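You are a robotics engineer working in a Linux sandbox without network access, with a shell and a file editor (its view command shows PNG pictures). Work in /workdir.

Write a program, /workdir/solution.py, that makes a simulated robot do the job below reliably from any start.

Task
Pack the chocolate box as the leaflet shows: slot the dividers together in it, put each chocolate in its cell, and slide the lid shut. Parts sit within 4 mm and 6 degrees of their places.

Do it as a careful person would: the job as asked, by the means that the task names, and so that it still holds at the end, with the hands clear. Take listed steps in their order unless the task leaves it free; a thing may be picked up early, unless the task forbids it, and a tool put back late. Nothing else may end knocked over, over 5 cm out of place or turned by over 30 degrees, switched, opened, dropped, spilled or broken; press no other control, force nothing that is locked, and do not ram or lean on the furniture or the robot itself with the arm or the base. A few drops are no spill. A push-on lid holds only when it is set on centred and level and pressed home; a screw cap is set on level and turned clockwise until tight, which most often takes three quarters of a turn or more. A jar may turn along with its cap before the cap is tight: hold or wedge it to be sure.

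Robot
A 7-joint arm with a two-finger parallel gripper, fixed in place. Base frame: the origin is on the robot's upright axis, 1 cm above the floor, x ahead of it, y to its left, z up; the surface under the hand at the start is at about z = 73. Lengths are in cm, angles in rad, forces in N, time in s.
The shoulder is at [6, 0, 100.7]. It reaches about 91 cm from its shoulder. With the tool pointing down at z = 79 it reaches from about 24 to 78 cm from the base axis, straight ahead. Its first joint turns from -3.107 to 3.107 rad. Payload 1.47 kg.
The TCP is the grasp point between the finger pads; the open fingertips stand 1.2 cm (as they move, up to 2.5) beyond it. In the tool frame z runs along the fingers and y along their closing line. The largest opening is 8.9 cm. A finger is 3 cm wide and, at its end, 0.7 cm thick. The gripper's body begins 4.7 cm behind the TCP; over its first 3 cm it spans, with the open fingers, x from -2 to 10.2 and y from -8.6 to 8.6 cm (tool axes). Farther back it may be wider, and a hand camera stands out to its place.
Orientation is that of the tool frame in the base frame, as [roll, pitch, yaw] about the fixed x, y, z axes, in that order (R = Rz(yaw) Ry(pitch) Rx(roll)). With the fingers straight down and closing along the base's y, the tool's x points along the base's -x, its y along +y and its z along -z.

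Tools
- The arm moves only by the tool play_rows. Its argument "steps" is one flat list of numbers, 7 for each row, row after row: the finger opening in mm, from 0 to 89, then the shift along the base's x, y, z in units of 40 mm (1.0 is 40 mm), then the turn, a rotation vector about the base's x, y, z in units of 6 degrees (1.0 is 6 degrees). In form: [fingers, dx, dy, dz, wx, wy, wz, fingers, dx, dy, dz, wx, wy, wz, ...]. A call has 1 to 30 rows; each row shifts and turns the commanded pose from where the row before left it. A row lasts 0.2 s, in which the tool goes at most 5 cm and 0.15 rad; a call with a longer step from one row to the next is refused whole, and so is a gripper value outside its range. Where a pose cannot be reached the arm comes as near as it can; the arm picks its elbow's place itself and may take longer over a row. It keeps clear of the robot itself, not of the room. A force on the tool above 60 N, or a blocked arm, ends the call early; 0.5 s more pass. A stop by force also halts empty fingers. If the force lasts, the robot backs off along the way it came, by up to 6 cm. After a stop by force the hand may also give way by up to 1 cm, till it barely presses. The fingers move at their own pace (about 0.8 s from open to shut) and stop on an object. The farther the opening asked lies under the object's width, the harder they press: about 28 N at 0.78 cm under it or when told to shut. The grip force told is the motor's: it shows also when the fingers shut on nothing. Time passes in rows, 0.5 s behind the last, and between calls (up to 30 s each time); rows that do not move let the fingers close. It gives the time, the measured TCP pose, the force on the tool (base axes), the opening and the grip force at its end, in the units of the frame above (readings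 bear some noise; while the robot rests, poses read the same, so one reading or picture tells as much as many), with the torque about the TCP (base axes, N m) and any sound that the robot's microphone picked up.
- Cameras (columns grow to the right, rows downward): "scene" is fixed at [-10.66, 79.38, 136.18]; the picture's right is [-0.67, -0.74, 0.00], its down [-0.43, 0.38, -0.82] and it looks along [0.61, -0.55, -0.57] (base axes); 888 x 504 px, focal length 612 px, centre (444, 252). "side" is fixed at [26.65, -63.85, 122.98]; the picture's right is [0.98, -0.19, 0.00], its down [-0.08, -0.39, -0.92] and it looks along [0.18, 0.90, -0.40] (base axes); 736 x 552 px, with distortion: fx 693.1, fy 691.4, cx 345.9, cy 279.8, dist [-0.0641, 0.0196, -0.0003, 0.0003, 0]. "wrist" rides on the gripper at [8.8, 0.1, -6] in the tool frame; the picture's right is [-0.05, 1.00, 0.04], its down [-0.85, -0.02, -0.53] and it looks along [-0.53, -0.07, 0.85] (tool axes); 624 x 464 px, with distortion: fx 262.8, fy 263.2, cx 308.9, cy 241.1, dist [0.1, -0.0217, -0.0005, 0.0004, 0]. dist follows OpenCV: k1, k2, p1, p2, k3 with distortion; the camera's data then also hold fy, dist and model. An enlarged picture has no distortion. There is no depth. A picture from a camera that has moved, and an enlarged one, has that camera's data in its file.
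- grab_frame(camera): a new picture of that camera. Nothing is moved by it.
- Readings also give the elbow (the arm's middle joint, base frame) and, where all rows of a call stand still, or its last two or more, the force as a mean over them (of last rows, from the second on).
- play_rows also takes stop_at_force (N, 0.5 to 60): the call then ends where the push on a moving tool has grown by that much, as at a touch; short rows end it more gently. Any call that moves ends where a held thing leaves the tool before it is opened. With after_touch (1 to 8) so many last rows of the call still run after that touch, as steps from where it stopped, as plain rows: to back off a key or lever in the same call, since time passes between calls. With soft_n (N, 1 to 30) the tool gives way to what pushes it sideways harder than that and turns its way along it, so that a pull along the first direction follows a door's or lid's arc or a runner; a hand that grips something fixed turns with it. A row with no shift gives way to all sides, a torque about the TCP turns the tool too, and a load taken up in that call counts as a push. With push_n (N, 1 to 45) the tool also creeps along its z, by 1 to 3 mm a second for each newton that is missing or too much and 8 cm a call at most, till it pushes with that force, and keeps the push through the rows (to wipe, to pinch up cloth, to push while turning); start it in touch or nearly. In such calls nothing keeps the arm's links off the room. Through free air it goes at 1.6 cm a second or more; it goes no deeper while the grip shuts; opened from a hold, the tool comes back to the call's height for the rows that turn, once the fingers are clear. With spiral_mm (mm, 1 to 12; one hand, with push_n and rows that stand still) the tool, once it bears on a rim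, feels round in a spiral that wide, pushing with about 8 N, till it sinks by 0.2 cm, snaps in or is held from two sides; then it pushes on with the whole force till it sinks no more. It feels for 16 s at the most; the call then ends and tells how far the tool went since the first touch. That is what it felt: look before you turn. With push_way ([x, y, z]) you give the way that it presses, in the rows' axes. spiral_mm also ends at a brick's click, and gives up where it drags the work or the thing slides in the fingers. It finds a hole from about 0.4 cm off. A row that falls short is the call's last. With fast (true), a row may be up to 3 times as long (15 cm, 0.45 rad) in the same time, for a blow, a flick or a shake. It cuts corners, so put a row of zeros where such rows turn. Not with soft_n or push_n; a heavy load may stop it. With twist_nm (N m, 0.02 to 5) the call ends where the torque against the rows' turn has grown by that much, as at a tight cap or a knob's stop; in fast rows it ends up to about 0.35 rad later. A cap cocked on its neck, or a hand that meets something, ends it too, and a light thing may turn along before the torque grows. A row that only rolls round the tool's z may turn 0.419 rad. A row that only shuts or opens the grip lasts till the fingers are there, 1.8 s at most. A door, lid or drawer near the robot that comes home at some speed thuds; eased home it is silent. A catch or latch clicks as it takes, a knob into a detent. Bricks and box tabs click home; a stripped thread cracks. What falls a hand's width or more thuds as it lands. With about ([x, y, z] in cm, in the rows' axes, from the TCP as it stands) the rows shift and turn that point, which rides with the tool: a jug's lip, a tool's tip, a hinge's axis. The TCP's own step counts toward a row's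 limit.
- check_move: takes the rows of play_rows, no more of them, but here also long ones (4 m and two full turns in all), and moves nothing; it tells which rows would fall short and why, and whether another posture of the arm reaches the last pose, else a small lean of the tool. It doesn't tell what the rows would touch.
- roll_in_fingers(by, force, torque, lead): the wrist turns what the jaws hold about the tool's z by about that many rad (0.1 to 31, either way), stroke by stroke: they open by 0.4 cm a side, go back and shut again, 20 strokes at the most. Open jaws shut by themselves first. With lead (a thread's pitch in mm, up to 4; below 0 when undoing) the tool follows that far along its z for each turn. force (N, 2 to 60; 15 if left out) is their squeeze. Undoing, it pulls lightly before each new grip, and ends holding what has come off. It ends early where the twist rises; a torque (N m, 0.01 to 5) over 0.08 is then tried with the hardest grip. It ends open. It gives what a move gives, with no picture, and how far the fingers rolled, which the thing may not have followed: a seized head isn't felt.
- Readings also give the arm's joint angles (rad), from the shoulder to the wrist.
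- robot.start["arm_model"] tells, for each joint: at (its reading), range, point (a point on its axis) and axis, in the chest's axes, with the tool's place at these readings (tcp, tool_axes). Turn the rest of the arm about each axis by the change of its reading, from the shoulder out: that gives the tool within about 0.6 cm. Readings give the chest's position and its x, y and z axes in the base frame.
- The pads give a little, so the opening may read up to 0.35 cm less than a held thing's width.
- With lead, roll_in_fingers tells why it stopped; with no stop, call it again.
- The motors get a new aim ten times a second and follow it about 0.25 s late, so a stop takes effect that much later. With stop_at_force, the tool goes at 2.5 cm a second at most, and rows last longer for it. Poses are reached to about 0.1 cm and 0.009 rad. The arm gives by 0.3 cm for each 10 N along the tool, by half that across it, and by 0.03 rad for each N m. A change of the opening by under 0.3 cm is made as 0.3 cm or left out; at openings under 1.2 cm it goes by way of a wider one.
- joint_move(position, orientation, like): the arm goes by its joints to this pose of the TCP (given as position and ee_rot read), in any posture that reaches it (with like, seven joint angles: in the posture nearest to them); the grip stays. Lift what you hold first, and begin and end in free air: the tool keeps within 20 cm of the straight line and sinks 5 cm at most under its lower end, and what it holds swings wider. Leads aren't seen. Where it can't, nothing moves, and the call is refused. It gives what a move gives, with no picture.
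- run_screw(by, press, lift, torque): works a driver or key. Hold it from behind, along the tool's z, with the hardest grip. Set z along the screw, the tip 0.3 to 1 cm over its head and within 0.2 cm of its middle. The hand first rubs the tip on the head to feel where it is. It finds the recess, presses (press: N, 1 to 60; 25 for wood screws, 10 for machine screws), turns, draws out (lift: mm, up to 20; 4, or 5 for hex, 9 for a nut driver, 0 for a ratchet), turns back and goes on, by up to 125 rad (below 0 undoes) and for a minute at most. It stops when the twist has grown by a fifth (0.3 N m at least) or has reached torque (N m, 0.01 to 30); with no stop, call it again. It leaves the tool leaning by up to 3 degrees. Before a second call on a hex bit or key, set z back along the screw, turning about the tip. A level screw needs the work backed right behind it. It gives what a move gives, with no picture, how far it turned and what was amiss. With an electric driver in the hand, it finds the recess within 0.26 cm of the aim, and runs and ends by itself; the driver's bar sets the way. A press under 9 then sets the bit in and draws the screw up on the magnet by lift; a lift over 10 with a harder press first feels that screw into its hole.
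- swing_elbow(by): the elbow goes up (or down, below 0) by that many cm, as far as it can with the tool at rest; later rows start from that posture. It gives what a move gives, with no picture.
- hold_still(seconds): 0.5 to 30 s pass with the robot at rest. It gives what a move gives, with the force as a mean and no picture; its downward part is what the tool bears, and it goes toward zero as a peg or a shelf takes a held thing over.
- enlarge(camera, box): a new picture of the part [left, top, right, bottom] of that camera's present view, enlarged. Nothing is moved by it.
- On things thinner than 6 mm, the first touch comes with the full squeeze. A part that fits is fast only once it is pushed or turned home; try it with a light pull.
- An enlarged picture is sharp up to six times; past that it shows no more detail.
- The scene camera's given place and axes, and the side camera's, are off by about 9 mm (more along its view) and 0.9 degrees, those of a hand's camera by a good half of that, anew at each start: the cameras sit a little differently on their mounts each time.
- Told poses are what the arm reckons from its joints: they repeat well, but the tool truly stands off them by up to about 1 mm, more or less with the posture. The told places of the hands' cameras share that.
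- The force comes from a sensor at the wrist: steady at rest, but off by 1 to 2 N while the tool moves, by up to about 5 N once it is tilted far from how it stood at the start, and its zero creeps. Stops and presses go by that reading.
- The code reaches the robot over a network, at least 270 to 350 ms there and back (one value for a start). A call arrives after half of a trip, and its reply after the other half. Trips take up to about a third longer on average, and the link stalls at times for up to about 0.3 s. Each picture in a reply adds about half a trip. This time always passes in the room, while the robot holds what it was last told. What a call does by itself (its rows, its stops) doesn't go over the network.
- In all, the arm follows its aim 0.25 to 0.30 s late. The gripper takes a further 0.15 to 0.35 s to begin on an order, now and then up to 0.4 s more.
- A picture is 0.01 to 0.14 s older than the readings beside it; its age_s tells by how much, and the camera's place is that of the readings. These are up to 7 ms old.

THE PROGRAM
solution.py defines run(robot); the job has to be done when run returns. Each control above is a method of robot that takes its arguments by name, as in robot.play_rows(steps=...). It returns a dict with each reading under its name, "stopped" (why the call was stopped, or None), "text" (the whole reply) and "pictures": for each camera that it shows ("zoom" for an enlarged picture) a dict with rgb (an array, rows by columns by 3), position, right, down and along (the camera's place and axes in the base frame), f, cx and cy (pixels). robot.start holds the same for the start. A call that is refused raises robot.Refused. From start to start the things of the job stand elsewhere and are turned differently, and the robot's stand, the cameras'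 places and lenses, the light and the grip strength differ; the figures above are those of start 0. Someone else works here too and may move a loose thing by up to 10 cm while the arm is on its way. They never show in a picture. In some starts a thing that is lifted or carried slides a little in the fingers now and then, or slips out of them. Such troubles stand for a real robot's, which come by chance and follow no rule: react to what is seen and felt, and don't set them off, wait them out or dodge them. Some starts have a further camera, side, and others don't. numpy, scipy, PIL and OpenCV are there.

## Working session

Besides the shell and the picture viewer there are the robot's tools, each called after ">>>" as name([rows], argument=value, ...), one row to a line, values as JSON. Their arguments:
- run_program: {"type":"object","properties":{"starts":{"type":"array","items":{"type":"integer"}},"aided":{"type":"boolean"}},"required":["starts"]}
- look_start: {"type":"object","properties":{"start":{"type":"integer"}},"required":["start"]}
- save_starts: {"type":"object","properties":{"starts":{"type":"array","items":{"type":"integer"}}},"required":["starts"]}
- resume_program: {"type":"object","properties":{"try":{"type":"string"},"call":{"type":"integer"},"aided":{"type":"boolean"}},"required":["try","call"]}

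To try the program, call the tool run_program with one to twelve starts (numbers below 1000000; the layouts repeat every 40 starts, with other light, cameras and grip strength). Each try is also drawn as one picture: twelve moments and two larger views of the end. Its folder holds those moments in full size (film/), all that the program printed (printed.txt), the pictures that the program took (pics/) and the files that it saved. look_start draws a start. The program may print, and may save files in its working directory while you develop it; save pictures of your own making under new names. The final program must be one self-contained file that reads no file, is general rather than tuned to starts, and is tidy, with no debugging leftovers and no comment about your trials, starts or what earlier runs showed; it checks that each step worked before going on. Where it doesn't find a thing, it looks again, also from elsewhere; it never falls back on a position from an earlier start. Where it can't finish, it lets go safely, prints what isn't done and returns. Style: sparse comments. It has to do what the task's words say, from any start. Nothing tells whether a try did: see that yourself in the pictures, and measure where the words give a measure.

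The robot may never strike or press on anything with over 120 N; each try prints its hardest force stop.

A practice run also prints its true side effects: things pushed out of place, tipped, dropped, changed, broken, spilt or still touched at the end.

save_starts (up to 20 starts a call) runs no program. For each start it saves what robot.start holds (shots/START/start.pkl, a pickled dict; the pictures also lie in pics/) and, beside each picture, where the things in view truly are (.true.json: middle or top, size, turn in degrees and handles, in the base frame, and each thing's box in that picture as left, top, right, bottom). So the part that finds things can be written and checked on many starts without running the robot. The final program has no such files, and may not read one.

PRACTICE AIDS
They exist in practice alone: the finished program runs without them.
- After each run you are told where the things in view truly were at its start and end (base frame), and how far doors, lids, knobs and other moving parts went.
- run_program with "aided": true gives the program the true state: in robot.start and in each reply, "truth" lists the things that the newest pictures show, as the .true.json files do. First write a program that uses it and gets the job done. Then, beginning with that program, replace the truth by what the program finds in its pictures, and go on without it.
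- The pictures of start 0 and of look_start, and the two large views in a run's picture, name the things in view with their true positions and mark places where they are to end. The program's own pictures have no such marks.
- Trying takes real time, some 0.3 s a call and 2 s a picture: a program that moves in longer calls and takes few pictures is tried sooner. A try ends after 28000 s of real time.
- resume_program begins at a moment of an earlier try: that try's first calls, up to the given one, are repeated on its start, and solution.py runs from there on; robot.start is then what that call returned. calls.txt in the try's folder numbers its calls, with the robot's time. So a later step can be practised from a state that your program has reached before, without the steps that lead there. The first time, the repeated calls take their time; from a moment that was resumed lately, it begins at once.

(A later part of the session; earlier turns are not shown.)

```bash
cd /workdir; cat src/a_base.py src/a_debug.py src/b_arm.py
```

```text
"""Packs the chocolate box: dividers, chocolates as the leaflet's chart shows, then the lid."""
import copy
import itertools
import math
from contextlib import suppress

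import cv2
import numpy as np
from scipy import ndimage
from scipy.spatial.transform import Rotation

X, Y, Z = np.eye(3)
DEG = math.pi / 180


class Trouble(Exception):
    """A step that did not work."""


# ---------------------------------------------------------------- geometry

def vec(*values):
    return np.array(values, float)


def unit(v):
    return v / (np.linalg.norm(v, axis=-1, keepdims=True) + 1e-12)


def norm(v):
    return float(np.linalg.norm(v))


def flat(v):
    return v * vec(1, 1, 0)


def wrap(angle, period=2 * math.pi):
    return (angle + period / 2) % period - period / 2


def heading(v):
    return math.atan2(v[1], v[0])


def toward(angle):
    return np.stack([np.cos(angle), np.sin(angle), np.zeros_like(angle)], -1)


def turn(rotvec):
    return cv2.Rodrigues(np.asarray(rotvec, float))[0]


def turn_of(matrix):
    return Rotation.from_matrix(matrix).as_rotvec()


def turn_between(a, b):
    axis = np.cross(a, b)
    return unit(axis) * math.atan2(norm(axis), a @ b)


def lattice(xs, ys, zs=(0,)):
    return np.array(list(itertools.product(xs, ys, zs)), float)


def ring(centre, radius, count=16):
    return centre + radius * toward(np.arange(count) * 2 * math.pi / count)


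class Pose:
    """A rigid placement; `a @ b` chains placements and `a(points)` maps points."""

    def __init__(self, p=(0, 0, 0), R=np.eye(3)):
        self.p, self.R = np.array(p, float), np.array(R, float)
        self.x, self.y, self.z = self.R.T

    def __matmul__(self, other):
        return Pose(self(other.p), self.R @ other.R)

    def __call__(self, points):
        return np.asarray(points, float) @ self.R.T + self.p

    def inv(self):
        return Pose(-self.p @ self.R, self.R.T)

    def moved(self, shift):
        return Pose(self.p + shift, self.R)

    def nudged(self, six):
        return self @ Pose(six[:3], turn(six[3:6]))

    def reversed(self):
        return self @ level((0, 0, 0), math.pi)

    def gap(self, other):
        return norm(self.p - other.p), norm(turn_of(self.R @ other.R.T))

    def blend(self, other, share):
        return Pose(self.p + share * (other.p - self.p),
                    turn(share * turn_of(other.R @ self.R.T)) @ self.R)

    @property
    def yaw(self):
        return heading(self.x)

    @property
    def tilt(self):
        return math.acos(min(1.0, abs(self.z[2])))


def level(p, yaw):
    return Pose(p, turn(Z * yaw))


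def pointing_down(yaw):
    return turn(Z * yaw) @ np.diag([1.0, -1.0, -1.0])


class Outline:
    """Points on a thing's edges, each with a stretch of edge and the way into the thing."""

    def __init__(self, points, along, inward, layer="wood"):
        self.points, self.along, self.inward, self.layer = points, along, inward, layer

    @classmethod
    def of(cls, edges, spacing=0.6, layer="wood"):
        rows = []
        for start, end, inward in edges:
            span = np.subtract(end, start)
            count = max(2, round(norm(span) / spacing))
            rows += [(start + span * (i + 0.5) / count, span / count, inward) for i in range(count)]
        return cls(*np.array(rows, float).transpose(1, 0, 2), layer)

    def at(self, pose, scale=1.0):
        return Outline(pose(self.points * scale), scale * self.along @ pose.R.T,
                       self.inward @ pose.R.T, self.layer)

    def part(self, keep):
        return Outline(self.points[keep], self.along[keep], self.inward[keep], self.layer)


def mirrored(edges, axis):
    flip = 1 - 2 * axis
    return edges + [tuple(flip * v for v in edge) for edge in edges]


DEBUG = 0
NOTES = []
VERBOSE = 0


def note(*items, level=1):
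    def text(v):
        if isinstance(v, (np.ndarray, list, tuple)):
            return '[' + ' '.join(text(u) for u in v) + ']'
        return ('%.3f' % v if abs(v) < 0.02 else '%.2f' % v) if isinstance(v, (float, np.floating)) else str(v)
    line = ' '.join(text(v) for v in items)
    NOTES.append('#%d ' % len(CALLS) + line)
    if level <= VERBOSE:
        print(NOTES[-1])


CALLS = []
STRENGTH = []
# ---------------------------------------------------------------- the arm

WIDE, HOVER, CARRY = 8.9, 8.8, 10.5
HAND = np.array([(0, 4, 0, 2.2), (0, -4, 0, 2.2), (0, 5.5, -5.5, 3.2), (0, -5.5, -5.5, 3.2),
                 (0, 0, -11, 6.5), (0, 0, -18, 5.5), (0, 0, -26, 7), (10, 0, -7, 3), (-6, 0, -12, 3)])
NO_LOAD = np.zeros((0, 3))


def fingertip(opening):
    """How far the fingertips stand beyond the TCP."""
    return math.sqrt(5.47 ** 2 - ((opening - 1.9) / 2) ** 2) - 2.97


def finger_room(pose, opening, points):
    """How far the points stay from the fingers."""
    local = pose.inv()(np.reshape(points, (-1, 3)))
    x, y, z = abs(local[:, 0]), abs(local[:, 1]) - opening / 2, local[:, 2] - fingertip(opening)
    plate = np.max([x - 1.5, y - 0.7, z], 0)
    backing = np.max([x - 0.85, y - 1.35, z + 0.75], 0)
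    return np.minimum(plate, backing).min(initial=9.0)


def grips(tip, width, yaws=(0, math.pi)):
    """Tool poses that put the fingertips at this point of a part, each with the cost of its lean."""
    for yaw, lean in itertools.product(yaws, range(-35, 36, 5)):
        R = pointing_down(yaw) @ turn(Y * lean * DEG)
        yield abs(lean) / 10, Pose(tip - R[:, 2] * fingertip(width), R)


def skewed(pose, degrees):
    """The pose leant across the closing line; a light part follows the pads as it is lifted."""
    return pose @ Pose(2 * Z, turn(X * degrees * DEG)) @ Pose(-2 * Z)


class Slipped(Trouble):
    """The held thing left the fingers."""


class Arm:
    def __init__(self, robot):
        self.robot = robot
        self.update(robot.start)
        self.shoulder = np.add(robot.start["chest position"], robot.start["arm_model"]["point"][1])
        self.asked = WIDE
        self.table = 74.0
        self.leaflet, self.load = None, NO_LOAD

    def ask(self, control, **arguments):
        try:
            self.update(getattr(self.robot, control)(**arguments))
        except self.robot.Refused as refusal:
            raise Trouble(f"the arm refused a move ({refusal})") from None

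    def update(self, reply):
        self.reply, self.opening = reply, reply["opening"]
        self.pose = Pose(reply["position"], Rotation.from_euler("xyz", reply["ee_rot"]).as_matrix())

    def bearing(self, point):
        return heading(point - self.shoulder)

    def radius(self, point):
        return norm(flat(point - self.shoulder))

    def posture(self, pose):
        """With the elbow up: the wrist's distance from the shoulder, its bend and its roll."""
        flange = pose.p - 24.7 * pose.z - self.shoulder
        forearm = flat(flange)
        for _ in range(3):
            side = unit(forearm - pose.z * (forearm @ pose.z))
            wrist = flange - 7.6 * side
            stretch = norm(wrist)
            fold = math.acos(min(1.0, (stretch ** 2 + 35.1 ** 2 - 29.8 ** 2) / (2 * 35.1 * stretch)))
            pitch = math.asin(wrist[2] / stretch) - fold - 0.222
            forearm = math.cos(pitch) * unit(flat(wrist)) + math.sin(pitch) * Z
        bend = math.asin(pose.z @ np.cross(unit(np.cross(Z, wrist)), forearm) * 0.999)
        return stretch, bend, math.atan2(side @ pose.y, side @ pose.x)

    def room(self, pose):
        """The hand's distance from the leaflet."""
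        if self.leaflet is None:
            return 99.0
        frame, span = self.leaflet
        balls = np.vstack([HAND, np.pad(self.load, ((0, 0), (0, 1)))])
        centres = (pose(balls[:, :3]) - frame.p) @ frame.R
        return (np.linalg.norm(centres - np.clip(centres, *span), axis=1) - balls[:, 3]).min()

    def effort(self, *poses):
        """Zero for easy poses, growing for awkward ones, infinite for impossible ones."""
        total = 0.0
        for pose in poses:
            stretch, bend, roll = self.posture(pose)
            room, lowest = self.room(pose), (pose(HAND[2:, :3])[:, 2] - HAND[2:, 3]).min()
            if not (19 < stretch < 64 and self.radius(pose.p) > 26 and bend > 0.25
                    and abs(roll) < 2.75 and room > -1 and lowest > self.table + 3):
                return math.inf
            total += (max(0, stretch - 60) / 4 + max(0, 24 - stretch) / 5 + 3 * max(0, 0.5 - bend)
                      + max(0, abs(roll) - 2.2) + max(0, 3 - room) ** 2)
        return total

    def play(self, poses, **options):
        """Runs through the poses and tells whether something stopped the arm."""
        for first in range(0, len(poses), 30):
            rows, before = [], self.pose
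            for pose in poses[first:first + 30]:
                rows += [10 * self.asked, *(pose.p - before.p) / 4,
                         *turn_of(pose.R @ before.R.T) / (6 * DEG)]
                before = pose
            self.ask("play_rows", steps=[float(v) for v in rows], **options)
            if "left the tool" in (self.reply["stopped"] or ""):
                raise Slipped("the part slipped out of the fingers")
            if self.reply["stopped"] or self.pose.gap(before)[0] > 0.9 or self.pose.gap(before)[1] > 0.03:
                return True
        return False

    def steps(self, start, goal, pace):
        distance, angle = start.gap(goal)
        count = max(1, math.ceil(max(distance / pace, angle / min(0.11, 0.06 * pace))))
        return [start.blend(goal, (i + 1) / count) for i in range(count)]

    def line(self, goal, pace=2.0):
        if self.play(self.steps(self.pose, goal, pace) + [goal]):
            raise Trouble("the arm was held up")

    def feel(self, goal, force=5.0, pace=0.5):
        """Moves slowly and tells whether it touched something on the way."""
        return self.play(self.steps(self.pose, goal, pace), stop_at_force=force)

    def settle(self, goal, tolerance=0.05, lever=8.0):
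        """Small corrections fall in the motors' dead band, so each goes by a short detour."""
        for _ in range(6):
            shift, angle = goal.p - self.pose.p, goal.gap(self.pose)[1]
            if norm(shift * (1, 1, 0.6)) < tolerance and angle * lever < tolerance:
                return
            self.play([goal.nudged(vec(0, 0, 0, 0, 0, 0.02)).moved(0.4 * Z), goal, goal])
            tolerance *= 1.1

    def weigh(self):
        """The upward force on the resting tool."""
        self.ask("hold_still", seconds=0.8)
        return self.reply["force"][2]

    def jaws(self, opening):
        self.asked = min(max(opening, 0.0), WIDE)
        self.play([self.pose])

    def raised(self, pose, height):
        """The pose lifted to this height over the table, and drawn in if the reach ends."""
        goal = pose.moved(max(0.0, self.table + height - pose.p[2]) * Z)
        while self.posture(goal)[0] > max(64.4, self.posture(pose)[0]):
            goal = goal.moved(-0.1 * toward(self.bearing(goal.p)))
        return goal

    def rise(self, height, pace=2.0):
        goal = self.raised(self.pose, height)
        if goal.gap(self.pose)[0] > 0.2:
            self.line(goal, pace)

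    def route(self, goal, inward, upward, pace):
        """Poses to the goal by a bowed path, along which the wrist never turns through its stop."""
        def angles(pose):
            lean = turn_between(-Z, pose.z)
            own = turn(-Z * self.bearing(pose.p))
            return np.r_[own @ lean, heading(own @ turn(-lean) @ pose.x)]

        def at(share):
            p = self.pose.p + share * (goal.p - self.pose.p)
            bearing = self.bearing(p)
            bow = min(1.0, 2 * math.sin(math.pi * share))
            p = p + bow * (upward * Z - min(inward, self.radius(p) - 34) * toward(bearing))
            mixed = first + share * (last - first)
            return Pose(p, turn(Z * bearing) @ turn(mixed[:3]) @ pointing_down(mixed[3]))

        first, last = angles(self.pose), angles(goal)
        shares = np.linspace(0, 1, 61)
        fine = [at(share) for share in shares]
        rows = np.cumsum([0] + [max(np.divide(a.gap(b), (pace, 0.03 * pace))) + 1e-9
                                for a, b in zip(fine, fine[1:])])
        count = math.ceil(rows[-1]) + 2
        speeds = np.minimum(1, np.minimum(np.arange(1, count + 1), np.arange(count, 0, -1)) / 2.5)
        return [at(share) for share in np.interp(np.cumsum(speeds) / speeds.sum(), rows / rows[-1], shares)]

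    def travel(self, goal, pace=3.7):
        needed = min(2.0, self.room(self.pose), self.room(goal)) - 0.3
        for inward, upward in ((0, 0), (4, 0), (9, 0), (15, 4), (24, 8)):
            path = self.route(goal, inward, upward, pace)
            if all(self.room(pose) > needed and self.posture(pose)[0] < 64.5 for pose in path):
                break
        if self.play(path + [goal]):
            if self.reply["stopped"]:
                raise Trouble("the arm met something on its way")
            self.unwind(goal)
        self.lift_elbow(6)

    def unwind(self, goal):
        """Goes to the goal by the joints, well above the table, ending with the elbow up."""
        note('!! unwind', self.reply['joint angles'])
        self.rise(CARRY + 7)
        high = self.raised(goal, CARRY + 7)
        self.ask("joint_move", position=high.p.tolist(),
                 orientation=Rotation.from_matrix(high.R).as_euler("xyz").tolist(),
                 like=[self.bearing(high.p), 0.3, 0, 1.6, 0, 1.2, -self.posture(high)[2]])
        self.line(goal)

    def lift_elbow(self, allowed):
        """Brings the elbow back up once it hangs this far to one side."""
        across = unit(np.cross(Z, self.pose.p - 24.7 * self.pose.z - self.shoulder))
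        if abs(across @ (self.reply["elbow"] - self.shoulder)) > allowed:
            with suppress(Trouble):
                self.ask("swing_elbow", by=15)
```

```bash
cd /workdir; cat src/c_view.py src/c_w.py src/d_kit.py src/e_leaflet.py
```

```text
# ---------------------------------------------------------------- pictures

class View:
    """A picture together with the place of the camera that took it."""

    def __init__(self, picture, correction=Pose()):
        self.rgb = picture["rgb"]
        u, _, vt = np.linalg.svd(np.c_[picture["right"], picture["down"], picture["along"]])
        self.pose = Pose(picture["position"], u @ vt) @ correction
        self.focal = vec(picture["f"], picture.get("fy", picture["f"]))
        self.centre = vec(picture["cx"], picture["cy"])
        self.dist = np.array(picture.get("dist", np.zeros(5)), float)
        self.size = vec(*self.rgb.shape[1::-1])
        self.colour = cv2.GaussianBlur(self.rgb.astype(np.float32), (0, 0), 0.7)
        self.wood = self.colour @ np.float32([2, -1, -0.4])
        self.tone = 20 * np.sqrt(self.colour + 4)
        self.ink = -self.colour.min(2)
        self.hidden = np.zeros(self.rgb.shape[:2], np.uint8)

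    def hide(self, corners):
        """Leaves out what lies behind the convex body with these corners."""
        pixels = np.clip(self.project(corners), -9999, 9999).astype(np.int32)
        cv2.fillConvexPoly(self.hidden, cv2.convexHull(pixels), 1)

    def placed(self, pose):
        other = copy.copy(self)
        other.pose = pose
        return other

    def project(self, points):
        q = (points - self.pose.p) @ self.pose.R
        x, y = np.moveaxis(q[..., :2] / np.maximum(q[..., 2:], 0.1), -1, 0)
        k1, k2, p1, p2, k3 = self.dist
        r = np.minimum(x * x + y * y, 2.5)
        gain = 1 + r * (k1 + r * (k2 + r * k3)) + 2 * np.clip(p1 * y + p2 * x, -0.1, 0.1)
        return np.stack([x * gain + p2 * r, y * gain + p1 * r], -1) * self.focal + self.centre

    def rays(self, pixels):
        shown = ((np.asarray(pixels, float) - self.centre) / self.focal).reshape(-1, 1, 2)
        true = cv2.undistortPoints(shown, np.eye(3), self.dist).reshape(-1, 2)
        return np.c_[true, np.ones(len(true))] @ self.pose.R.T

    def on_level(self, pixels, height):
        rays = self.rays(pixels)
        return self.pose.p + rays * (height - self.pose.p[2]) / np.minimum(rays[:, 2:], -1e-3)

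    def density(self, points):
        """Pixels to the centimetre at these points."""
        return self.focal[0] / np.maximum((points - self.pose.p) @ self.pose.z, 1)

    def shows(self, points):
        pixels = self.project(points)
        return ((pixels > 1) & (pixels < self.size - 2)).all(-1)

    def read(self, layer, pixels):
        """The layer's values at these pixels; NaN where they are not in view."""
        grid = np.clip(pixels, -9, 9999).astype(np.float32).reshape(len(pixels), -1, 2)
        values = cv2.remap(layer, grid, None, cv2.INTER_LINEAR, borderValue=(np.nan,) * 4)
        values[cv2.remap(self.hidden, grid, None, cv2.INTER_NEAREST) > 0] = np.nan
        return values.reshape(pixels.shape[:-1] + layer.shape[2:])

    def sample(self, layer, points):
        return self.read(layer, self.project(points))


class Marks:
    """The picture's edges that lie within `reach` cm of an outline's points."""

    def __init__(self, view, outline, reach):
        pixels = view.project(outline.points)
        along = (view.project(outline.points + 0.1 * outline.along) - pixels) * 10
        inward = view.project(outline.points + 0.01 * outline.inward) - pixels
        normal = unit(along[:, ::-1] * (-1, 1))
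        self.normal = normal * np.where((inward * normal).sum(1) < 0, -1, 1)[:, None]
        self.density = view.density(outline.points)
        step = np.maximum(reach * self.density, 1.5) / 12
        across = np.arange(-12, 13) * step[:, None]
        half = np.clip(step, 0.8, None)[:, None]

        def profile(offsets):
            spots = (pixels[:, None, None] + offsets[..., None, None] * self.normal[:, None, None]
                     + np.linspace(-0.4, 0.4, 5)[:, None] * along[:, None, None])
            return view.read(getattr(view, outline.layer), spots).mean(2)

        rise = profile(across + half) - profile(across - half)
        if rise.ndim == 3:
            rise = np.linalg.norm(rise, axis=2)
        self.seen = np.isfinite(rise).all(1)
        rise = np.nan_to_num(rise)
        before, here, after = rise[:, :-2], rise[:, 1:-1], rise[:, 2:]
        peaks = np.where((here >= before) & (here >= after), here, 0)
        best = np.arange(len(rise)), (peaks * (1 - 0.5 * np.linspace(-1, 1, 23) ** 2)).argmax(1)
        fine = 0.5 * (before - after)[best] / np.minimum((before + after - 2 * here)[best], -1e-6)
        self.pixels = pixels + ((best[1] - 11 + fine) * step)[:, None] * self.normal
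        self.found = self.seen & (peaks[best] > 5)

    def errors(self, view, outline):
        return ((view.project(outline.points) - self.pixels) * self.normal).sum(1) / self.density


def adjust(scene, slack, reaches):
    """The numbers, each within about its slack, for which scene(numbers) best fits the edges.

    scene(numbers) lists pairs of a view and an outline."""
    slack = np.array(slack, float)
    x = np.zeros(len(slack))
    for reach in reaches:
        marks = [Marks(view, outline, reach) for view, outline in scene(x * slack)]
        found = np.concatenate([m.found for m in marks])
        noise = np.hypot(reach / 6, 0.25 / np.concatenate([m.density for m in marks]))

        def errors(at):
            pairs = zip(marks, scene(at * slack))
            return np.concatenate([m.errors(*pair) for m, pair in pairs]) * found / noise

        start, base = x, errors(x)
        slopes = np.array([(errors(x + 1e-3 * e) - base) * 1e3 if free else 0 * base
                           for e, free in zip(np.eye(len(x)), slack)])
        for _ in range(8):
            left = base + (x - start) @ slopes
            weighted = slopes / (1 + left ** 2) / 4
            x = x - np.linalg.solve(weighted @ slopes.T + np.eye(len(x)), weighted @ left + x)
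    return x * slack


def support(pairs, tolerance=0.085, reach=0.25):
    """The share of the outlines' points in view that lie on an edge."""
    hits = seen = total = 0
    for view, outline in pairs:
        marks = Marks(view, outline, reach)
        near = abs(marks.errors(view, outline)) < np.maximum(tolerance, 0.6 / marks.density)
        hits, seen = hits + (marks.found & near).sum(), seen + marks.seen.sum()
        total += len(near)
    return hits / max(seen, 0.3 * total)


def fit(outline, scale, pose, views, slack, reaches=(0.6, 0.4, 0.25, 0.15, 0.1)):
    """The pose near the given one at which the outline fits the views, and its support."""
    def scene(x):
        placed = outline.at(pose.nudged(x), scale)
        return [(view, placed) for view in views]

    best = adjust(scene, slack, reaches)
    return pose.nudged(best), support(scene(best))


def edge_strength(view, outline, shifts):
    """For each shift of the outline, how much more the colour changes across it than along it."""
    step = max(0.06, 1 / view.density(outline.points[0]))
    points = outline.points + shifts[:, None]

    def change(way):
        return ((view.sample(view.tone, points + step * way) - view.sample(view.tone, points - step * way)) ** 2).sum(2)

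    across, along = change(outline.inward), change(unit(outline.along))
    share = (across - along) / (across + along + 40)
    return np.nansum(share, 1) / np.maximum(np.isfinite(share).sum(1), len(outline.points) / 2)


def strongest(fits):
    return max(fits, key=lambda found: found[-1])


class Plan:
    """A level square grid, for looking at pictures as if from straight above."""

    def __init__(self, centre, radius, cell):
        self.cell, self.corner = cell, flat(centre) - (radius, radius, 0)
        steps = np.arange(int(2 * radius / cell) + 1) * cell
        self.ground = self.corner + steps[None, :, None] * X + steps[:, None, None] * Y

    def picture(self, view, layer, height):
        return view.sample(layer, self.ground + height * Z)

    def index(self, points):
        """Rows and columns of these points, kept inside the grid."""
        at = np.rint((points - self.corner)[..., 1::-1] / self.cell).astype(int)
        return tuple(np.moveaxis(np.clip(at, 0, len(self.ground) - 1), -1, 0))

    def slopes(self, views, height, soft):
        """The mean direction in which the views turn more wood-coloured."""
        total = count = 0
        for view in views:
            wood = cv2.GaussianBlur(self.picture(view, view.wood, height), (0, 0), 0.7)
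            slope = np.dstack(np.gradient(wood)[::-1])
            size = np.linalg.norm(slope, axis=2, keepdims=True)
            total, count = total + np.nan_to_num(slope / (size + soft)), count + np.isfinite(size)
        return np.float32(total / np.maximum(count, 1))

    def match(self, slopes, outline):
        half = int(abs(outline.points[:, :2]).max() / self.cell) + 3
        stencil = np.zeros((2 * half + 1, 2 * half + 1, 2), np.float32)
        at = outline.points[:, :2] / self.cell + half
        for corner in itertools.product((0, 1), (0, 1)):
            cell = np.floor(at).astype(int) + corner
            share = (1 - abs(at - cell)).prod(1, keepdims=True) / len(at)
            np.add.at(stencil, (cell[:, 1], cell[:, 0]), share * outline.inward[:, :2])
        return sum(cv2.filter2D(slopes[..., i], -1, stencil[..., i], borderType=cv2.BORDER_CONSTANT)
                   for i in (0, 1))

    def peaks(self, score, count, apart):
        top = score == ndimage.maximum_filter(score, int(2 * apart / self.cell) + 1)
        return sorted(zip(*np.nonzero(top & (score > 0))), key=lambda at: -score[at])[:count]

    def search(self, views, outline, scale, heights, yaws, count, apart=2.0, soft=8):
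        """The likeliest level poses of an outline whose origin lies at one of these heights."""
        score = np.zeros(self.ground.shape[:2], np.float32)
        choice = np.zeros(score.shape + (2,))
        for height in heights:
            slopes = self.slopes(views, height + scale * np.median(outline.points[:, 2]), soft)
            for yaw in yaws:
                match = self.match(slopes, outline.at(level((0, 0, 0), yaw), scale))
                choice[match > score] = height, yaw
                score = np.maximum(score, match)
        return [level(self.ground[at] + choice[at][0] * Z, choice[at][1])
                for at in self.peaks(score, count, apart)]


class Eyes:
    """The cameras, with the corrections to their told places."""

    def __init__(self, arm):
        self.arm, self.robot = arm, arm.robot
        self.first = dict(self.robot.start["pictures"])
        self.correction = {name: Pose() for name in self.first}
        self.fixed = [name for name in self.first if name != "wrist"]
        self.mount = arm.pose.inv() @ View(self.first["wrist"]).pose

    def camera(self, name):
        view = View(self.first[name], self.correction[name])
        return view.placed(self.arm.pose @ self.mount @ self.correction[name]) if name == "wrist" else view

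    def picture(self, points, name):
        if points is not None:
            camera = self.camera(name)
            pixels = np.clip(camera.project(np.array(points)), 0, camera.size)
            share = max((np.ptp(pixels, axis=0) / camera.size).max(), 1 / 6)
            if share < 0.85:
                span = share * camera.size
                corner = np.clip((pixels.min(0) + pixels.max(0) - span) / 2, 0, camera.size - span)
                box = [int(v) for v in (*corner, *corner + span)]
                return self.robot.enlarge(camera=name, box=box)["pictures"]["zoom"]
        return self.robot.grab_frame(camera=name)["pictures"][name]

    def look(self, points=None, name="wrist"):
        """A new view, enlarged on the points where that gains detail."""
        view = View(self.picture(points, name), self.correction[name])
        half, tip = self.arm.opening / 2, fingertip(self.arm.opening)
        finger = np.vstack([lattice((-1.6, 1.6), (half - 0.12, half + thick), (tip - back,))
                            for thick, back in ((0.9, -0.1), (1.5, 0.7), (4.0, 6.0))])
        for side in (1, -1):
            view.hide(self.arm.pose(finger * (1, side, 1)))
        return view

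    def stance(self, target, distance, slant=0 * Z, yaw=None, off=18 * DEG):
        """A tool pose from which the wrist camera sees the target along about -(Z + slant)."""
        arm = self.arm
        outward = toward(arm.bearing(target))
        yaw = heading(outward) if yaw is None else yaw
        options = []
        for back, twist in itertools.product((0, 0.15, 0.3, 0.5, 0.8, 1.2, -0.3), range(-8, 9)):
            way = unit(Z + slant - back * outward)
            R = turn(turn_between(Z, way)) @ pointing_down(yaw + 0.35 * twist) @ turn(Y * off)
            pose = Pose(target + distance * way - R @ self.mount.p, R)
            pose = pose.moved(way * max(0.0, arm.table + 11 - pose.p[2]) / way[2])
            options.append((arm.effort(pose) + 4 * abs(back) + 0.3 * abs(twist), pose))
        return cheapest(options, "no place to look from")

    def look_from(self, points, distance, slant=0 * Z, yaw=None, off=18 * DEG):
        self.arm.rise(CARRY)
        self.arm.travel(self.stance(np.mean(points, 0), distance, slant, yaw, off))
        return self.look(points)

    def look_twice(self, spot, radius, distance=27, across=None):
        """Two views of a spot from either side, which together show heights."""
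        across = toward(self.arm.bearing(spot) + math.pi / 2) if across is None else across
        nearer = math.copysign(0.3, across @ (self.arm.pose.p - spot))
        return [self.look_from(ring(spot, radius), distance, slant * across) for slant in (nearer, -nearer)]


def cheapest(options, complaint):
    cost, choice = min(options, key=lambda option: option[0], default=(math.inf, None))
    if math.isinf(cost):
        raise Trouble(complaint)
    return choice


# ---------------------------------------------------------------- the kit
# Sizes are those of a kit at scale 1. The box's x points to its open end, the lid's to its handle.

BOX_HALF, BOX_WALL, BOX_FLOOR, BOX_TOP, GROOVE = vec(9.8, 5.35, 0), 0.75, 0.5, 4.7, 3.7
CELLS = [vec(x, y, BOX_FLOOR) for y in (2.375, -2.375) for x in (6.9, 2.3, -2.3, -6.9)]
SLOTS = 4.6, 0.0, -4.6
LONG, SHORT, DIVIDER_THICK, DIVIDER_HIGH = 17.85, 8.9, 0.3, 2.8
LID_HALF, LID_THICK = vec(9.375, 4.89, 0), 0.4
HANDLE, HANDLE_HALF = vec(8.68, 0, 1.6), vec(0.6, 2.5, 0)

BOX_RIM = Outline.of(mirrored([
    (vec(-9.8, 5.35, 4.7), vec(9.8, 5.35, 4.7), -Y), (vec(-9.05, 4.6, 4.7), vec(8.8, 4.6, 4.7), Y),
    (vec(-9.8, 0, 4.7), vec(-9.8, 5.35, 4.7), X), (vec(-9.05, 0, 4.7), vec(-9.05, 4.6, 4.7), -X),
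    (vec(9.8, 0, 3.7), vec(9.8, 3.9, 3.7), -X), (vec(9.05, 0.6, 3.7), vec(9.05, 3.9, 3.7), X),
    (vec(9.8, 4.7, 4.7), vec(9.8, 5.25, 4.7), -X)], Y))
BOX_SIDES = Outline.of(mirrored([(vec(-9.8, 5.35, 4.7), vec(9.8, 5.35, 4.7), -Y)]
                                + 6 * mirrored([(vec(9.8, 4.9, 4.7), vec(9.8, 5.25, 4.7), -X)], X), Y))
LID_FRAME = Outline.of(mirrored([
    (vec(-8.7, 4.89, 0), vec(9.3, 4.89, 0), -Y), (vec(-8.5, 3.99, 0), vec(7.8, 3.99, 0), Y),
    (vec(9.375, 3.3, 0), vec(9.375, 4.89, 0), -X), (vec(7.975, 3.2, 0), vec(7.975, 3.9, 0), X),
    (vec(-9.375, 0, -0.08), vec(-9.375, 4.5, -0.08), X), (vec(-8.625, 0, 0), vec(-8.625, 3.9, 0), -X)], Y))


# ---------------------------------------------------------------- the leaflet
# Its frame lies in the middle of the chart, the picture of the packed box from above.

SHEET = Pose((0, 0, 0), turn(X * 60 * DEG))
SHEET_SPAN = np.array([(-37.8, -6.6, -8), (6.2, 25.4, 0)])
CHART_HEIGHT, CHART_SCALE = 5.7, 0.49
CHART = Outline.of(mirrored([(vec(-4.8, 2.62, 0), vec(4.8, 2.62, 0), -Y)], Y)
                   + mirrored([(vec(4.8, -2.62, 0), vec(4.8, 2.62, 0), -X)], X), 0.5, "ink")


def chart_guesses(view, table, shoulder):
    """Poses and sizes at which the view shows a dark oblong on white paper, the likeliest first."""
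    dark = np.vstack([lattice((-4.3, -2.2, 0, 2.2, 4.3), (-2.1, 0, 2.1)), lattice((-12, -9), (-0.8,))])
    paper = np.vstack([lattice((-4, -2, 0, 2, 4), (-3.4, 3.4)), lattice((5.6,), (-2, 0, 2)),
                       lattice((-13, -10, -7), (-4, 6.5))])
    spots = Plan(shoulder, 115, 0.6).ground.reshape(-1, 3) + (table + CHART_HEIGHT) * Z
    spots = spots[view.shows(spots)]
    column, row = view.project(spots).astype(int).T
    light = -cv2.blur(view.ink, (5, 5))
    contrast = light - ndimage.grey_closing(light, int(view.size[0] / 14))
    spots = spots[np.argsort(contrast[row, column])[:12000]]
    facing = heading(view.on_level([view.centre], table)[0] - shoulder) - math.pi / 2
    guesses = []
    for yaw, size in itertools.product(facing + np.arange(-70, 71, 10) * DEG, (0.78, 0.9, 1.02)):
        sheet = level((0, 0, 0), yaw) @ SHEET
        inside, outside = (-view.sample(view.ink, spots[:, None] + sheet(size * p)) for p in (dark, paper))
        score = np.nan_to_num((outside.mean(1) - outside.std(1) - inside.mean(1) - inside.std(1))
                              / (outside.mean(1) + 40))
        guesses += [(score[i], sheet.moved(spots[i]), size) for i in np.argsort(-score)[:20]]
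    chosen = []
    for score, pose, size in sorted(guesses, key=lambda guess: -guess[0]):
        if score > 0.15 and all(norm(pose.p - other.p) > 6 for other, _ in chosen):
            chosen.append((pose, size))
    return chosen[:3]


def read_chart(view, guess, size):
    """The chart's pose, its size and the kind that it shows in each cell, or None."""
    def placed(x):
        return Pose(guess.p + (x[0], x[1], 0), turn(Z * x[2]) @ guess.R @ turn(X * x[3])), size + x[4]

    def scene(x):
        return [(view, CHART.at(*placed(x)))]

    best = adjust(scene, (2, 2, 0.2, 0.02, 0.1), (1, 0.8, 0.6, 0.4, 0.2, 0.1))
    pose, size = placed(best)
    paper = np.median(view.sample(view.colour, pose(size * lattice(range(-4, 5), (-3.5, 3.5)))), 0)
    discs = np.array([ring(CHART_SCALE * flat(cell), 0.38) for cell in CELLS])
    colours = view.sample(view.colour, pose(size * discs)) / (paper + 1)
    if support([(view, CHART.at(pose, size))], 0.1) < 0.65 or not np.isfinite(colours).all():
        return None
    r, g, b = np.median(colours, 1).T
    traits = {"dark": b - 2 * r, "gold": g - b, "white": b, "red": r - g}
    kinds = [None] * len(CELLS)
    for kind, trait in traits.items():
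        first, second, third = np.argsort(-trait)[:3]
        if trait[second] - trait[third] > 0.06:
            kinds[first] = kinds[second] = kind
    return (pose, size, kinds) if all(kinds) else None
```

```bash
cd /workdir; cat src/f_box.py src/g_dividers.py src/h_sweets.py src/j_job.py
```

```text
# ---------------------------------------------------------------- finding the box and the lid

def box_in(views, table, centre, radius, scale, heave=0.0):
    """The best fit of the box within the radius, and its support."""
    plan, fits = Plan(centre, radius + 12, 0.3), [(Pose(centre), 0)]
    for guess in plan.search(views, BOX_RIM, scale, [table], np.arange(0, 180, 3) * DEG, 4):
        fits += [fit(BOX_RIM, scale, pose, views, (1, 1, heave, 0, 0, 0.1)) for pose in (guess, guess.reversed())]
    return strongest(fits)


def calibrate(views, box, scale):
    """The correction to the wrist camera's place under which all views agree on the box."""
    def state(x):
        return Pose().nudged(x[:6]), box.nudged(x[6:12]), scale + x[12]

    def scene(x):
        correction, pose, size = state(x)
        rim = BOX_RIM.at(pose, size)
        return [(view.placed(view.pose @ correction), rim) for view in views]

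    best = adjust(scene, (0.5, 0.5, 0.5, 0.01, 0.01, 0.01, 1, 1, 1.5, 0.002, 0.002, 0.05, 0.04),
                  (1.2, 1, 0.8, 0.6, 0.4, 0.3, 0.2, 0.15, 0.1))
    return *state(best), support(scene(best))


def aligned(view, box, scale):
    """The camera's pose under which the view agrees with the box's pose, and its support."""
    rim, fits = BOX_RIM.at(box, scale), [(view.pose, 0)]
    guesses = Plan(box.p, 17, 0.2).search([view], BOX_RIM, scale, [box.p[2]], box.yaw + vec(-1, 0, 1) * DEG, 6, 0.4)
    for guess in [box] + guesses:
        start = view.pose.moved(box.p - guess.p)
        best = adjust(lambda x: [(view.placed(start.nudged(x)), rim)], (1, 1, 1.5, 0.016, 0.016, 0.016),
                      (0.4, 0.3, 0.2, 0.15, 0.1))
        fits.append((start.nudged(best), support([(view.placed(start.nudged(best)), rim)])))
    return strongest(fits)


def fit_lid(views, scale, lid, slack, edges=LID_FRAME):
    """Fits the lid about its handle, by the edges whose side faces the cameras do not see."""
    pivot = Pose(scale * flat(HANDLE))
    sights = [unit(lid.inv()(view.pose.p) - edges.points) for view in views]
    sharp = [edges.part((edges.inward * sight).sum(1) > -0.25 * sight[:, 2]) for sight in sights]

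    def placed(x):
        return (lid @ pivot).nudged(x) @ pivot.inv()

    def scene(x):
        return [(view, outline.at(placed(x), scale)) for view, outline in zip(views, sharp)]

    best = adjust(scene, slack, (0.5, 0.35, 0.25, 0.15, 0.1))
    return placed(best), support(scene(best))


def lid_in(views, centre, radius, scale):
    """The best fit of a lid that lies round the centre, at about its height, and its support."""
    plan, fits = Plan(centre, radius + 12, 0.3), [(Pose(centre), 0)]
    for view in views:
        for guess in plan.search([view], LID_FRAME, scale, [centre[2]], np.arange(0, 180, 3) * DEG, 4):
            for pose in (guess, guess.reversed()):
                pose, score = fit(LID_FRAME, scale, pose, views, (1, 1, 1, 0.15, 0.1, 0.1),
                                  (1.2, 1, 0.8, 0.6, 0.4, 0.25, 0.15, 0.1))
                fits.append((pose, score * has_handle(views, pose, scale)))
    return strongest(fits)


def has_handle(views, lid, scale):
    """Near 1 where the dark handle shows on the lighter frame at the expected end."""
    def red(points):
        values = np.concatenate([view.sample(view.colour, lid(scale * points))[:, 0] for view in views])
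        return np.median(values[np.isfinite(values)]) if np.isfinite(values).any() else math.nan

    contrast = 1 - red(HANDLE + lattice((-0.3, 0.3), range(-2, 3))) / (red(lattice(range(3, 9), (-4.45, 4.45))) + 1)
    return float(np.clip(np.nan_to_num(contrast) / 0.12, 0, 1))


# ---------------------------------------------------------------- finding dividers
# A divider's frame lies in the middle of its top edge, with x along it and z up.

def divider_top(length, sides=True, ends=True):
    if length == LONG:
        stops = sorted([-LONG / 2, LONG / 2] + [x + side for x in SLOTS for side in (-0.28, 0.28)])
    else:
        stops = [0.08 - SHORT / 2, SHORT / 2 - 0.08]
    edges, half = [], DIVIDER_THICK / 2
    for start, end in zip(stops[::2], stops[1::2]):
        if sides:
            edges += [(vec(start + 0.1, half, 0), vec(end - 0.1, half, 0), -Y)]
        if ends:
            edges += [(vec(x, 0, 0), vec(x, 0.1, 0), way) for x, way in ((start, X), (end, -X))]
    return Outline.of(mirrored(edges, Y), 0.4)


def divider_silhouette(length, scale, pose, view):
    half, axes = scale * vec(length, DIVIDER_THICK, DIVIDER_HIGH) / 2, np.eye(3)
    middle = pose.moved(-half[2] * pose.z)
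    eye, edges = middle.inv()(view.pose.p), []
    for front, back in itertools.product([*axes, *-axes], repeat=2):
        if front @ back == 0 and front @ eye > abs(front) @ half and back @ eye <= abs(back) @ half:
            spot, along = (front + back) * half, np.cross(front, back)
            inward, reach = unit(np.cross(along, spot - eye)), along * np.maximum(half - 0.25, 0.1)
            edges.append((spot - reach, spot + reach, inward))
    return Outline.of(edges, 0.35, "tone").at(middle)


def fit_divider(views, length, scale, pose):
    """A standing divider's pose and support."""
    slack = 0.2, 0.2, 0.3, 0, 0.05, 0.03
    pose, _ = fit(divider_top(length, ends=False), scale, pose, views, slack, (0.25, 0.2, 0.15))
    pose, ends = fit(divider_top(length, sides=False), scale, pose, views, (1, 0, 0, 0, 0, 0), (0.8, 0.5, 0.3))
    pose, whole = fit(divider_top(length), scale, pose, views, slack, (0.2, 0.15, 0.1))
    seen = np.any([view.shows(divider_top(length).at(pose, scale).points) for view in views], 0).mean()
    return pose, seen ** 3 * whole * (0.5 + 0.5 * ends) * min(1.0, 1.5 * shine(views, pose, length * scale))


def held_divider(close, afar, length, scale, part, pivot):
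    """The pose of a divider that may have slid in its own plane or turned about the pivot."""
    def turned(degrees):
        pose = part @ Pose(pivot, turn(Y * degrees * DEG)) @ Pose(-pivot)
        shifts = lattice(np.arange(-8, 9) / 10, (0,), np.arange(-8, 5) / 10) @ pose.R.T
        strength = np.mean([edge_strength(view, divider_silhouette(length, scale, pose, view), shifts)
                            for view in afar], 0) - 0.05 * np.linalg.norm(shifts, axis=1) - abs(degrees) / 200
        return pose.moved(shifts[strength.argmax()]), strength.max()

    def scene(x):
        pose = guess.nudged(x)
        return ([(close, divider_top(length).at(pose, scale))]
                + [(view, outline.at(pose @ guess.inv())) for view, outline in zip(afar, outlines)])

    guess = strongest([(part, 0.3)] + [turned(degrees) for degrees in np.arange(-15, 16) if afar])[0]
    outlines = [divider_silhouette(length, scale, guess, view) for view in afar]
    best = adjust(scene, (0.3, 0.1, 0.15, 0, 0.02, 0.01), (0.3, 0.2, 0.15, 0.1))
    return guess.nudged(best), support(scene(best)[:1])


def shine(views, pose, length):
    """How bright a divider's top edge is, against the brightest wood close by."""
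    along = np.linspace(-0.47, 0.47, 24) * length
    shares = []
    for view in views:
        wood = view.sample(view.wood, pose(lattice(along, np.linspace(-1.5, 1.5, 21)))).reshape(24, 21)
        wood = wood[np.isfinite(wood[:, 10])]
        if len(wood) > 5:
            low, high = np.nanpercentile(wood, (10, 96))
            shares.append((np.percentile(wood[:, 10], 25) - low) / (high - low + 20))
    return min(shares, default=0.0)


def dividers_in(views, centre, radius, table, scale, lengths):
    """Pairs of length and pose of the dividers that stand within the radius."""
    plan, found = Plan(centre, radius, 0.12), []
    heights = table + scale * (DIVIDER_HIGH + vec(0, 0.6, 1.5))

    def taken(pose):
        return any((abs(other.inv()(pose.p)) < (size * scale / 2 + 2, 0.3, 9)).all() for size, other in found)

    for length in sorted(set(lengths), reverse=True):
        yaws = np.arange(0, 180, 27 / length) * DEG
        fits = []
        for guess in plan.search(views, divider_top(length), scale, heights, yaws, 60, 0.3):
            if not taken(guess) and len(fits) < 6 * lengths.count(length) + 4:
                fits.append(fit_divider(views, length, scale, guess))
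        for pose, score in sorted(fits, key=lambda pair: -pair[1]):
            wanted = sum(size == length for size, _ in found) < lengths.count(length)
            if DEBUG and not taken(pose): print('%.2f'%score,end='* ' if wanted and score>.5 else ' ')
            if wanted and score > 0.45 and not taken(pose):
                found.append((length, pose))
    return found


def clutter(views, centre, table, known):
    """Places with many wooden edges, apart from the known ones, the busiest first."""
    plan, busy = Plan(centre, 65, 0.25), 0
    for view in views:
        r, g, _ = np.moveaxis(view.colour, 2, 0)
        warmth = (r - g) / (r + g + 20)
        edges = np.hypot(*np.gradient(view.wood))
        layer = np.float32((warmth > np.median(warmth) + 0.05) * edges / (edges + 10))
        busy = np.maximum(busy, cv2.GaussianBlur(np.nan_to_num(plan.picture(view, layer, table + 2)), (0, 0), 12))
    for point, radius in known:
        busy[np.linalg.norm(plan.ground - flat(point), axis=2) < radius] = 0
    return [plan.ground[at] + (table + 3) * Z for at in plan.peaks(busy, 4, 12)]


# ---------------------------------------------------------------- finding chocolates
# A chocolate's frame lies in the middle of its foot. Profiles list radius and height.

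PLATTER = 0.6
CUP = [(1.2, 0), (1.46, 1.1)]
PROFILES = {"dark": [(1.4, 1.55), (1.25, 2.0), (0.9, 2.35), (0.4, 2.56)],
            "gold": [(1.4, 1.75), (0.1, 2.9)],
            "white": [(1.4, 1.8), (1.25, 2.05)],
            "red": [(1.4, 1.85), (1.05, 2.3)]}
TOPS = {"dark": 2.6, "gold": 2.9, "white": 2.2, "red": 2.3}


def silhouette(kind, scale, pose, view):
    radii, heights = scale * np.array(CUP + PROFILES[kind]).T
    sight = unit(pose(1.3 * Z) - view.pose.p)
    across = unit(np.cross(sight, view.pose.y))
    outward = ring(0, 1, 28)[:, :2] @ (across, np.cross(sight, across))
    rise = outward @ pose.z
    sideways = outward - rise[:, None] * pose.z
    widest = (np.linalg.norm(sideways, axis=1)[:, None] * radii + rise[:, None] * heights).argmax(1)
    points = pose.p + radii[widest, None] * unit(sideways) + heights[widest, None] * pose.z
    return Outline(points, 0.25 * np.cross(outward, sight), -outward, "tone")


def kind_at(views, pose, scale):
    """The kind of chocolate whose colour the views show at this place, if any."""
    spots = np.vstack([pose(scale * ring(1.85 * Z, radius)) for radius in (0.6, 0.85, 1.1, 1.2)])
    colours = np.vstack([view.sample(view.colour, spots) for view in views])
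    r, g, b = colours = colours[np.isfinite(colours).all(1)].T
    if len(r) < 25:
        return None
    bright = colours.max(0)
    vivid, yellowness = 1 - (colours.min(0) + 5) / (bright + 5), (g - b) / np.maximum(r - b, 1)
    shares = {"red": np.mean((vivid > 0.55) & (yellowness < 0.32) & (r > 55)) / 0.2,
              "gold": np.mean((vivid > 0.5) & (yellowness > 0.42) & (r > 0.85 * g) & (g > 45)) / 0.35,
              "white": np.mean((vivid < 0.3) & (g > 110) & (r > 0.85 * g)) / 0.6,
              "dark": np.mean((vivid < 0.7) & (bright < 125) & (r > 0.95 * b)) / 0.7}
    if DEBUG > 1: print(vec(*shares.values()))
    kind = max(shares, key=shares.get)
    return kind if shares[kind] > 1 else None


def fit_chocolate(views, kind, scale, pose, heave=0.0, reach=0.8):
    """A chocolate's pose near the given one, and its support."""
    def scene(x):
        return [(view, silhouette(kind, scale, pose.moved(x), view)) for view in views]

    steps = np.linspace(-reach, reach, 21)
    shifts = lattice(steps, steps, np.arange(-heave, heave + 0.01, 0.2))
    strength = np.mean([edge_strength(*pair, shifts) for pair in scene(0)], 0)
    pose = pose.moved(shifts[strength.argmax()])
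    best = adjust(scene, (0.2, 0.2, heave / 2), (0.2, 0.15))
    if DEBUG: STRENGTH.append(strength.max())
    return pose.moved(best), support(scene(best), 0.1, 0.2) * min(1.0, strength.max() / 0.65)


def chocolates_in(views, centre, radius, scale, heave=0.0):
    """Pairs of kind and pose of the chocolates that stand round the centre, at about its height."""
    plan, grain = Plan(centre, radius + 2, 0.16), 0
    for view in views:
        colour = cv2.GaussianBlur(plan.picture(view, view.colour, centre[2] + 1.3 * scale), (0, 0), 1.0)
        dy, dx = np.gradient(colour, axis=(0, 1))
        xx, xy, yy = (dx * dx).sum(2), (dx * dy).sum(2), (dy * dy).sum(2)
        grain = grain + np.nan_to_num(np.dstack([xx - yy, 2 * xy]) / (xx + yy + 25)[..., None])
    angles = np.arange(60) * 6 * DEG
    circle = Outline(1.45 * scale * toward(angles), None, toward(2 * angles))
    found = []
    for at in plan.peaks(plan.match(np.float32(grain), circle), 24, 1.5):
        pose = Pose(plan.ground[at] + centre[2] * Z)
        kind = kind_at(views, pose, scale)
        if kind and norm(pose.p - centre) < 1.5 * radius:
            pose, score = fit_chocolate(views, kind, scale, pose, heave)
            if DEBUG>1: print(kind,'%.2f'%score,end=' | ')
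            whole = all(view.shows(ring(pose(Z), 1.5)).all() for view in views)
            new = all(norm(pose.p - other.p) > 2 for _, other in found)
            if score > 0.7 and whole and new and kind_at(views, pose, scale) == kind:
                found.append((kind, pose))
    return found


# ---------------------------------------------------------------- the bench

def around(pose, half, margin, height=0.0):
    return pose(lattice((-half[0] - margin, half[0] + margin), (-half[1] - margin, half[1] + margin), (height,)))


class Bench:
    """What is known of the work place, and the handling that all steps share."""

    def __init__(self, robot):
        self.arm = Arm(robot)
        self.eyes = Eyes(self.arm)
        scene = self.eyes.camera("scene")
        self.middle = self.arm.bearing(scene.on_level([scene.centre], self.arm.table)[0])
        self.overview, self.box, self.scale, self.kinds, self.source = [], None, 0.96, None, None
        self.trusted = set()

    def survey(self, shift=0.0, radius=62):
        """Looks down on the table from three high places."""
        arm, views = self.arm, []
        arm.asked = WIDE
        arm.lift_elbow(3)
        bearings = self.middle + (shift + vec(-30, 0, 30)) * DEG
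        for bearing in bearings[::1 if arm.bearing(arm.pose.p) < bearings[1] else -1]:
            spot = flat(arm.shoulder) + radius * toward(bearing) + arm.table * Z
            with suppress(Trouble):
                views.append(self.eyes.look_from(ring(spot, 60), 50, off=22 * DEG))
        self.overview = views
        return views

    def surveys(self):
        """The overview at hand, then fresh ones from other places."""
        if self.overview:
            yield self.overview
        for shift, radius in ((0, 62), (15, 48), (-35, 60), (35, 60)):
            if self.survey(shift, radius):
                yield self.overview

    def read_leaflet(self):
        arm, eyes = self.arm, self.eyes

        def charts(view):
            readings = (read_chart(view, *guess) for guess in chart_guesses(view, arm.table, arm.shoulder))
            return filter(None, readings)

        fixed = [eyes.camera(name) for name in eyes.fixed]
        for view in itertools.chain(fixed, itertools.chain.from_iterable(self.surveys())):
            for pose, size, _ in charts(view):
                arm.leaflet = pose, size * SHEET_SPAN
                close = eyes.look_from(ring(pose.p, 20), 46, -0.45 * toward(arm.bearing(pose.p)), off=8 * DEG)
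                for pose, size, self.kinds in charts(close):
                    arm.leaflet = pose, size * SHEET_SPAN
                    return
        raise Trouble("the leaflet's chart cannot be read")

    def measure_box(self):
        """Finds the box, and by it the kit's scale, the table's height and the wrist camera's place."""
        arm, eyes = self.arm, self.eyes
        for overview in self.surveys():
            fits = [box_in([view], arm.table, view.on_level([view.centre], arm.table)[0], 36, self.scale, 2.0)
                    for view in overview]
            box, score = strongest(fits)
            if score < 0.45:
                continue
            box = level(flat(box.p) + arm.table * Z, box.yaw)
            corners, bearing = around(box, BOX_HALF, 2, 3), arm.bearing(box.p)
            views = [eyes.look_from(corners, distance, turn(Z * bearing) @ slant, bearing + yaw)
                     for distance, slant, yaw in ((36, 0 * Z, -1.2), (17, -0.45 * Y, -0.5), (16, 0.4 * X, 0),
                                                  (30, 0.45 * Y, 0.5), (20, 0 * Z, 1.3))]
            correction, box, scale, score = strongest(calibrate(views + overview, pose, self.scale)
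                                                      for pose in (box, box.reversed()))
            note('calibration', score, scale * 19.6, box.p, box.yaw / DEG, correction.p)
            if score > 0.6:
                self.box, self.scale, arm.table, eyes.correction["wrist"] = box, scale, box.p[2], correction
                self.overview = [view.placed(view.pose @ correction) for view in overview]
                return
        raise Trouble("the box cannot be found")

    def track_box(self, view, outline=BOX_RIM, enough=0.62):
        """Updates the box's place from a view; False if it is not where it was."""
        guesses = [self.box.moved(x * self.box.x) for x in (0, -0.7, 0.7, -1.4)]
        box, score = strongest(fit(outline, self.scale, guess, [view], (0.5, 0.5, 0.1, 0, 0, 0.04)) for guess in guesses)
        note('box', score, box.p - self.box.p, level=2)
        if score > enough:
            self.box = box
        return score > enough

    def look_at_box(self, slant=0 * Z, distance=20, beyond=0.0):
        """A close view of the box, which is searched for if it has been moved."""
        for attempt in range(3):
            corners = around(self.box.moved(beyond / 2 * self.box.x), BOX_HALF + beyond / 2 * X, 1, 3)
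            view = self.eyes.look_from(corners, distance, self.box.R @ slant, off=(26 if beyond else 18) * DEG)
            if self.track_box(view, BOX_SIDES, 0.7) if beyond else self.track_box(view):
                return view
            wide = self.eyes.look_from(ring(self.box.p, 24), 36 + 6 * attempt)
            box, score = box_in([wide], self.arm.table, self.box.p, 14 + 6 * attempt, self.scale)
            note('box searched', score, box.p - self.box.p)
            if score > 0.5:
                self.box = box if box.x @ self.box.x > 0 else box.reversed()
        raise Trouble("the box has gone out of sight")

    def from_afar(self, align=True, beyond=0.0):
        """Views of the box by those fixed cameras whose places could be corrected by it."""
        eyes, views = self.eyes, []
        for name in eyes.fixed:
            view = eyes.look(around(self.box.moved(beyond / 2 * self.box.x), BOX_HALF + beyond / 2 * X, 4, 4), name)
            pose, score = aligned(view, self.box, self.scale) if align else (view.pose, 0)
            if align: note('aligned', name, score, view.pose.inv()(pose.p), level=2)
            if score > 0.65:
                eyes.correction[name] = eyes.correction[name] @ view.pose.inv() @ pose
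                view = view.placed(pose)
                self.trusted.add(name)
            if name in self.trusted:
                views.append(view)
        return views

    def box_points(self):
        return BOX_RIM.at(self.box, self.scale).points

    def hover(self, pose, opening):
        """Brings the empty hand over a grip."""
        arm = self.arm
        arm.rise(CARRY)
        arm.asked = opening
        arm.travel(self.above(pose, HOVER))

    def above(self, pose, height):
        return pose.moved((self.arm.table + height - pose.p[2]) * Z)

    def take(self, pose, width, closed=0.0, slack=0.35):
        """Goes down from over the grip, shuts the fingers and checks what is between them."""
        arm, opening = self.arm, self.arm.asked
        arm.settle(self.above(pose, arm.pose.p[2] - arm.table), 0.07, 4)
        if arm.feel(pose, 4.5) and arm.pose.p[2] > pose.p[2] + 0.3:
            raise Trouble("the fingers met something on the way down")
        arm.jaws(closed)
        self.source = arm.pose, opening
        note('took', arm.opening, width, arm.reply['finger_force'], arm.pose.p - pose.p, level=2)
        if abs(arm.opening - width) > slack or arm.reply["finger_force"] < 1.2:
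            raise Trouble("the fingers did not get hold of the part")

    def let_go(self, opening):
        self.source, self.arm.load = None, NO_LOAD
        self.arm.jaws(opening)

    def put_back(self):
        """Returns what the fingers hold to where it came from and lifts the hand."""
        arm = self.arm
        if self.source:
            pose, opening = self.source
            try:
                if arm.pose.gap(pose)[0] > 0.5:
                    arm.rise(CARRY, 1.0)
                    arm.travel(self.above(pose, CARRY), 2.5)
                    arm.settle(self.above(pose, HOVER))
                    arm.feel(pose)
            except Trouble as trouble:
                print(f"While putting a part back: {trouble}.")
            self.let_go(opening)
        arm.rise(CARRY)
```

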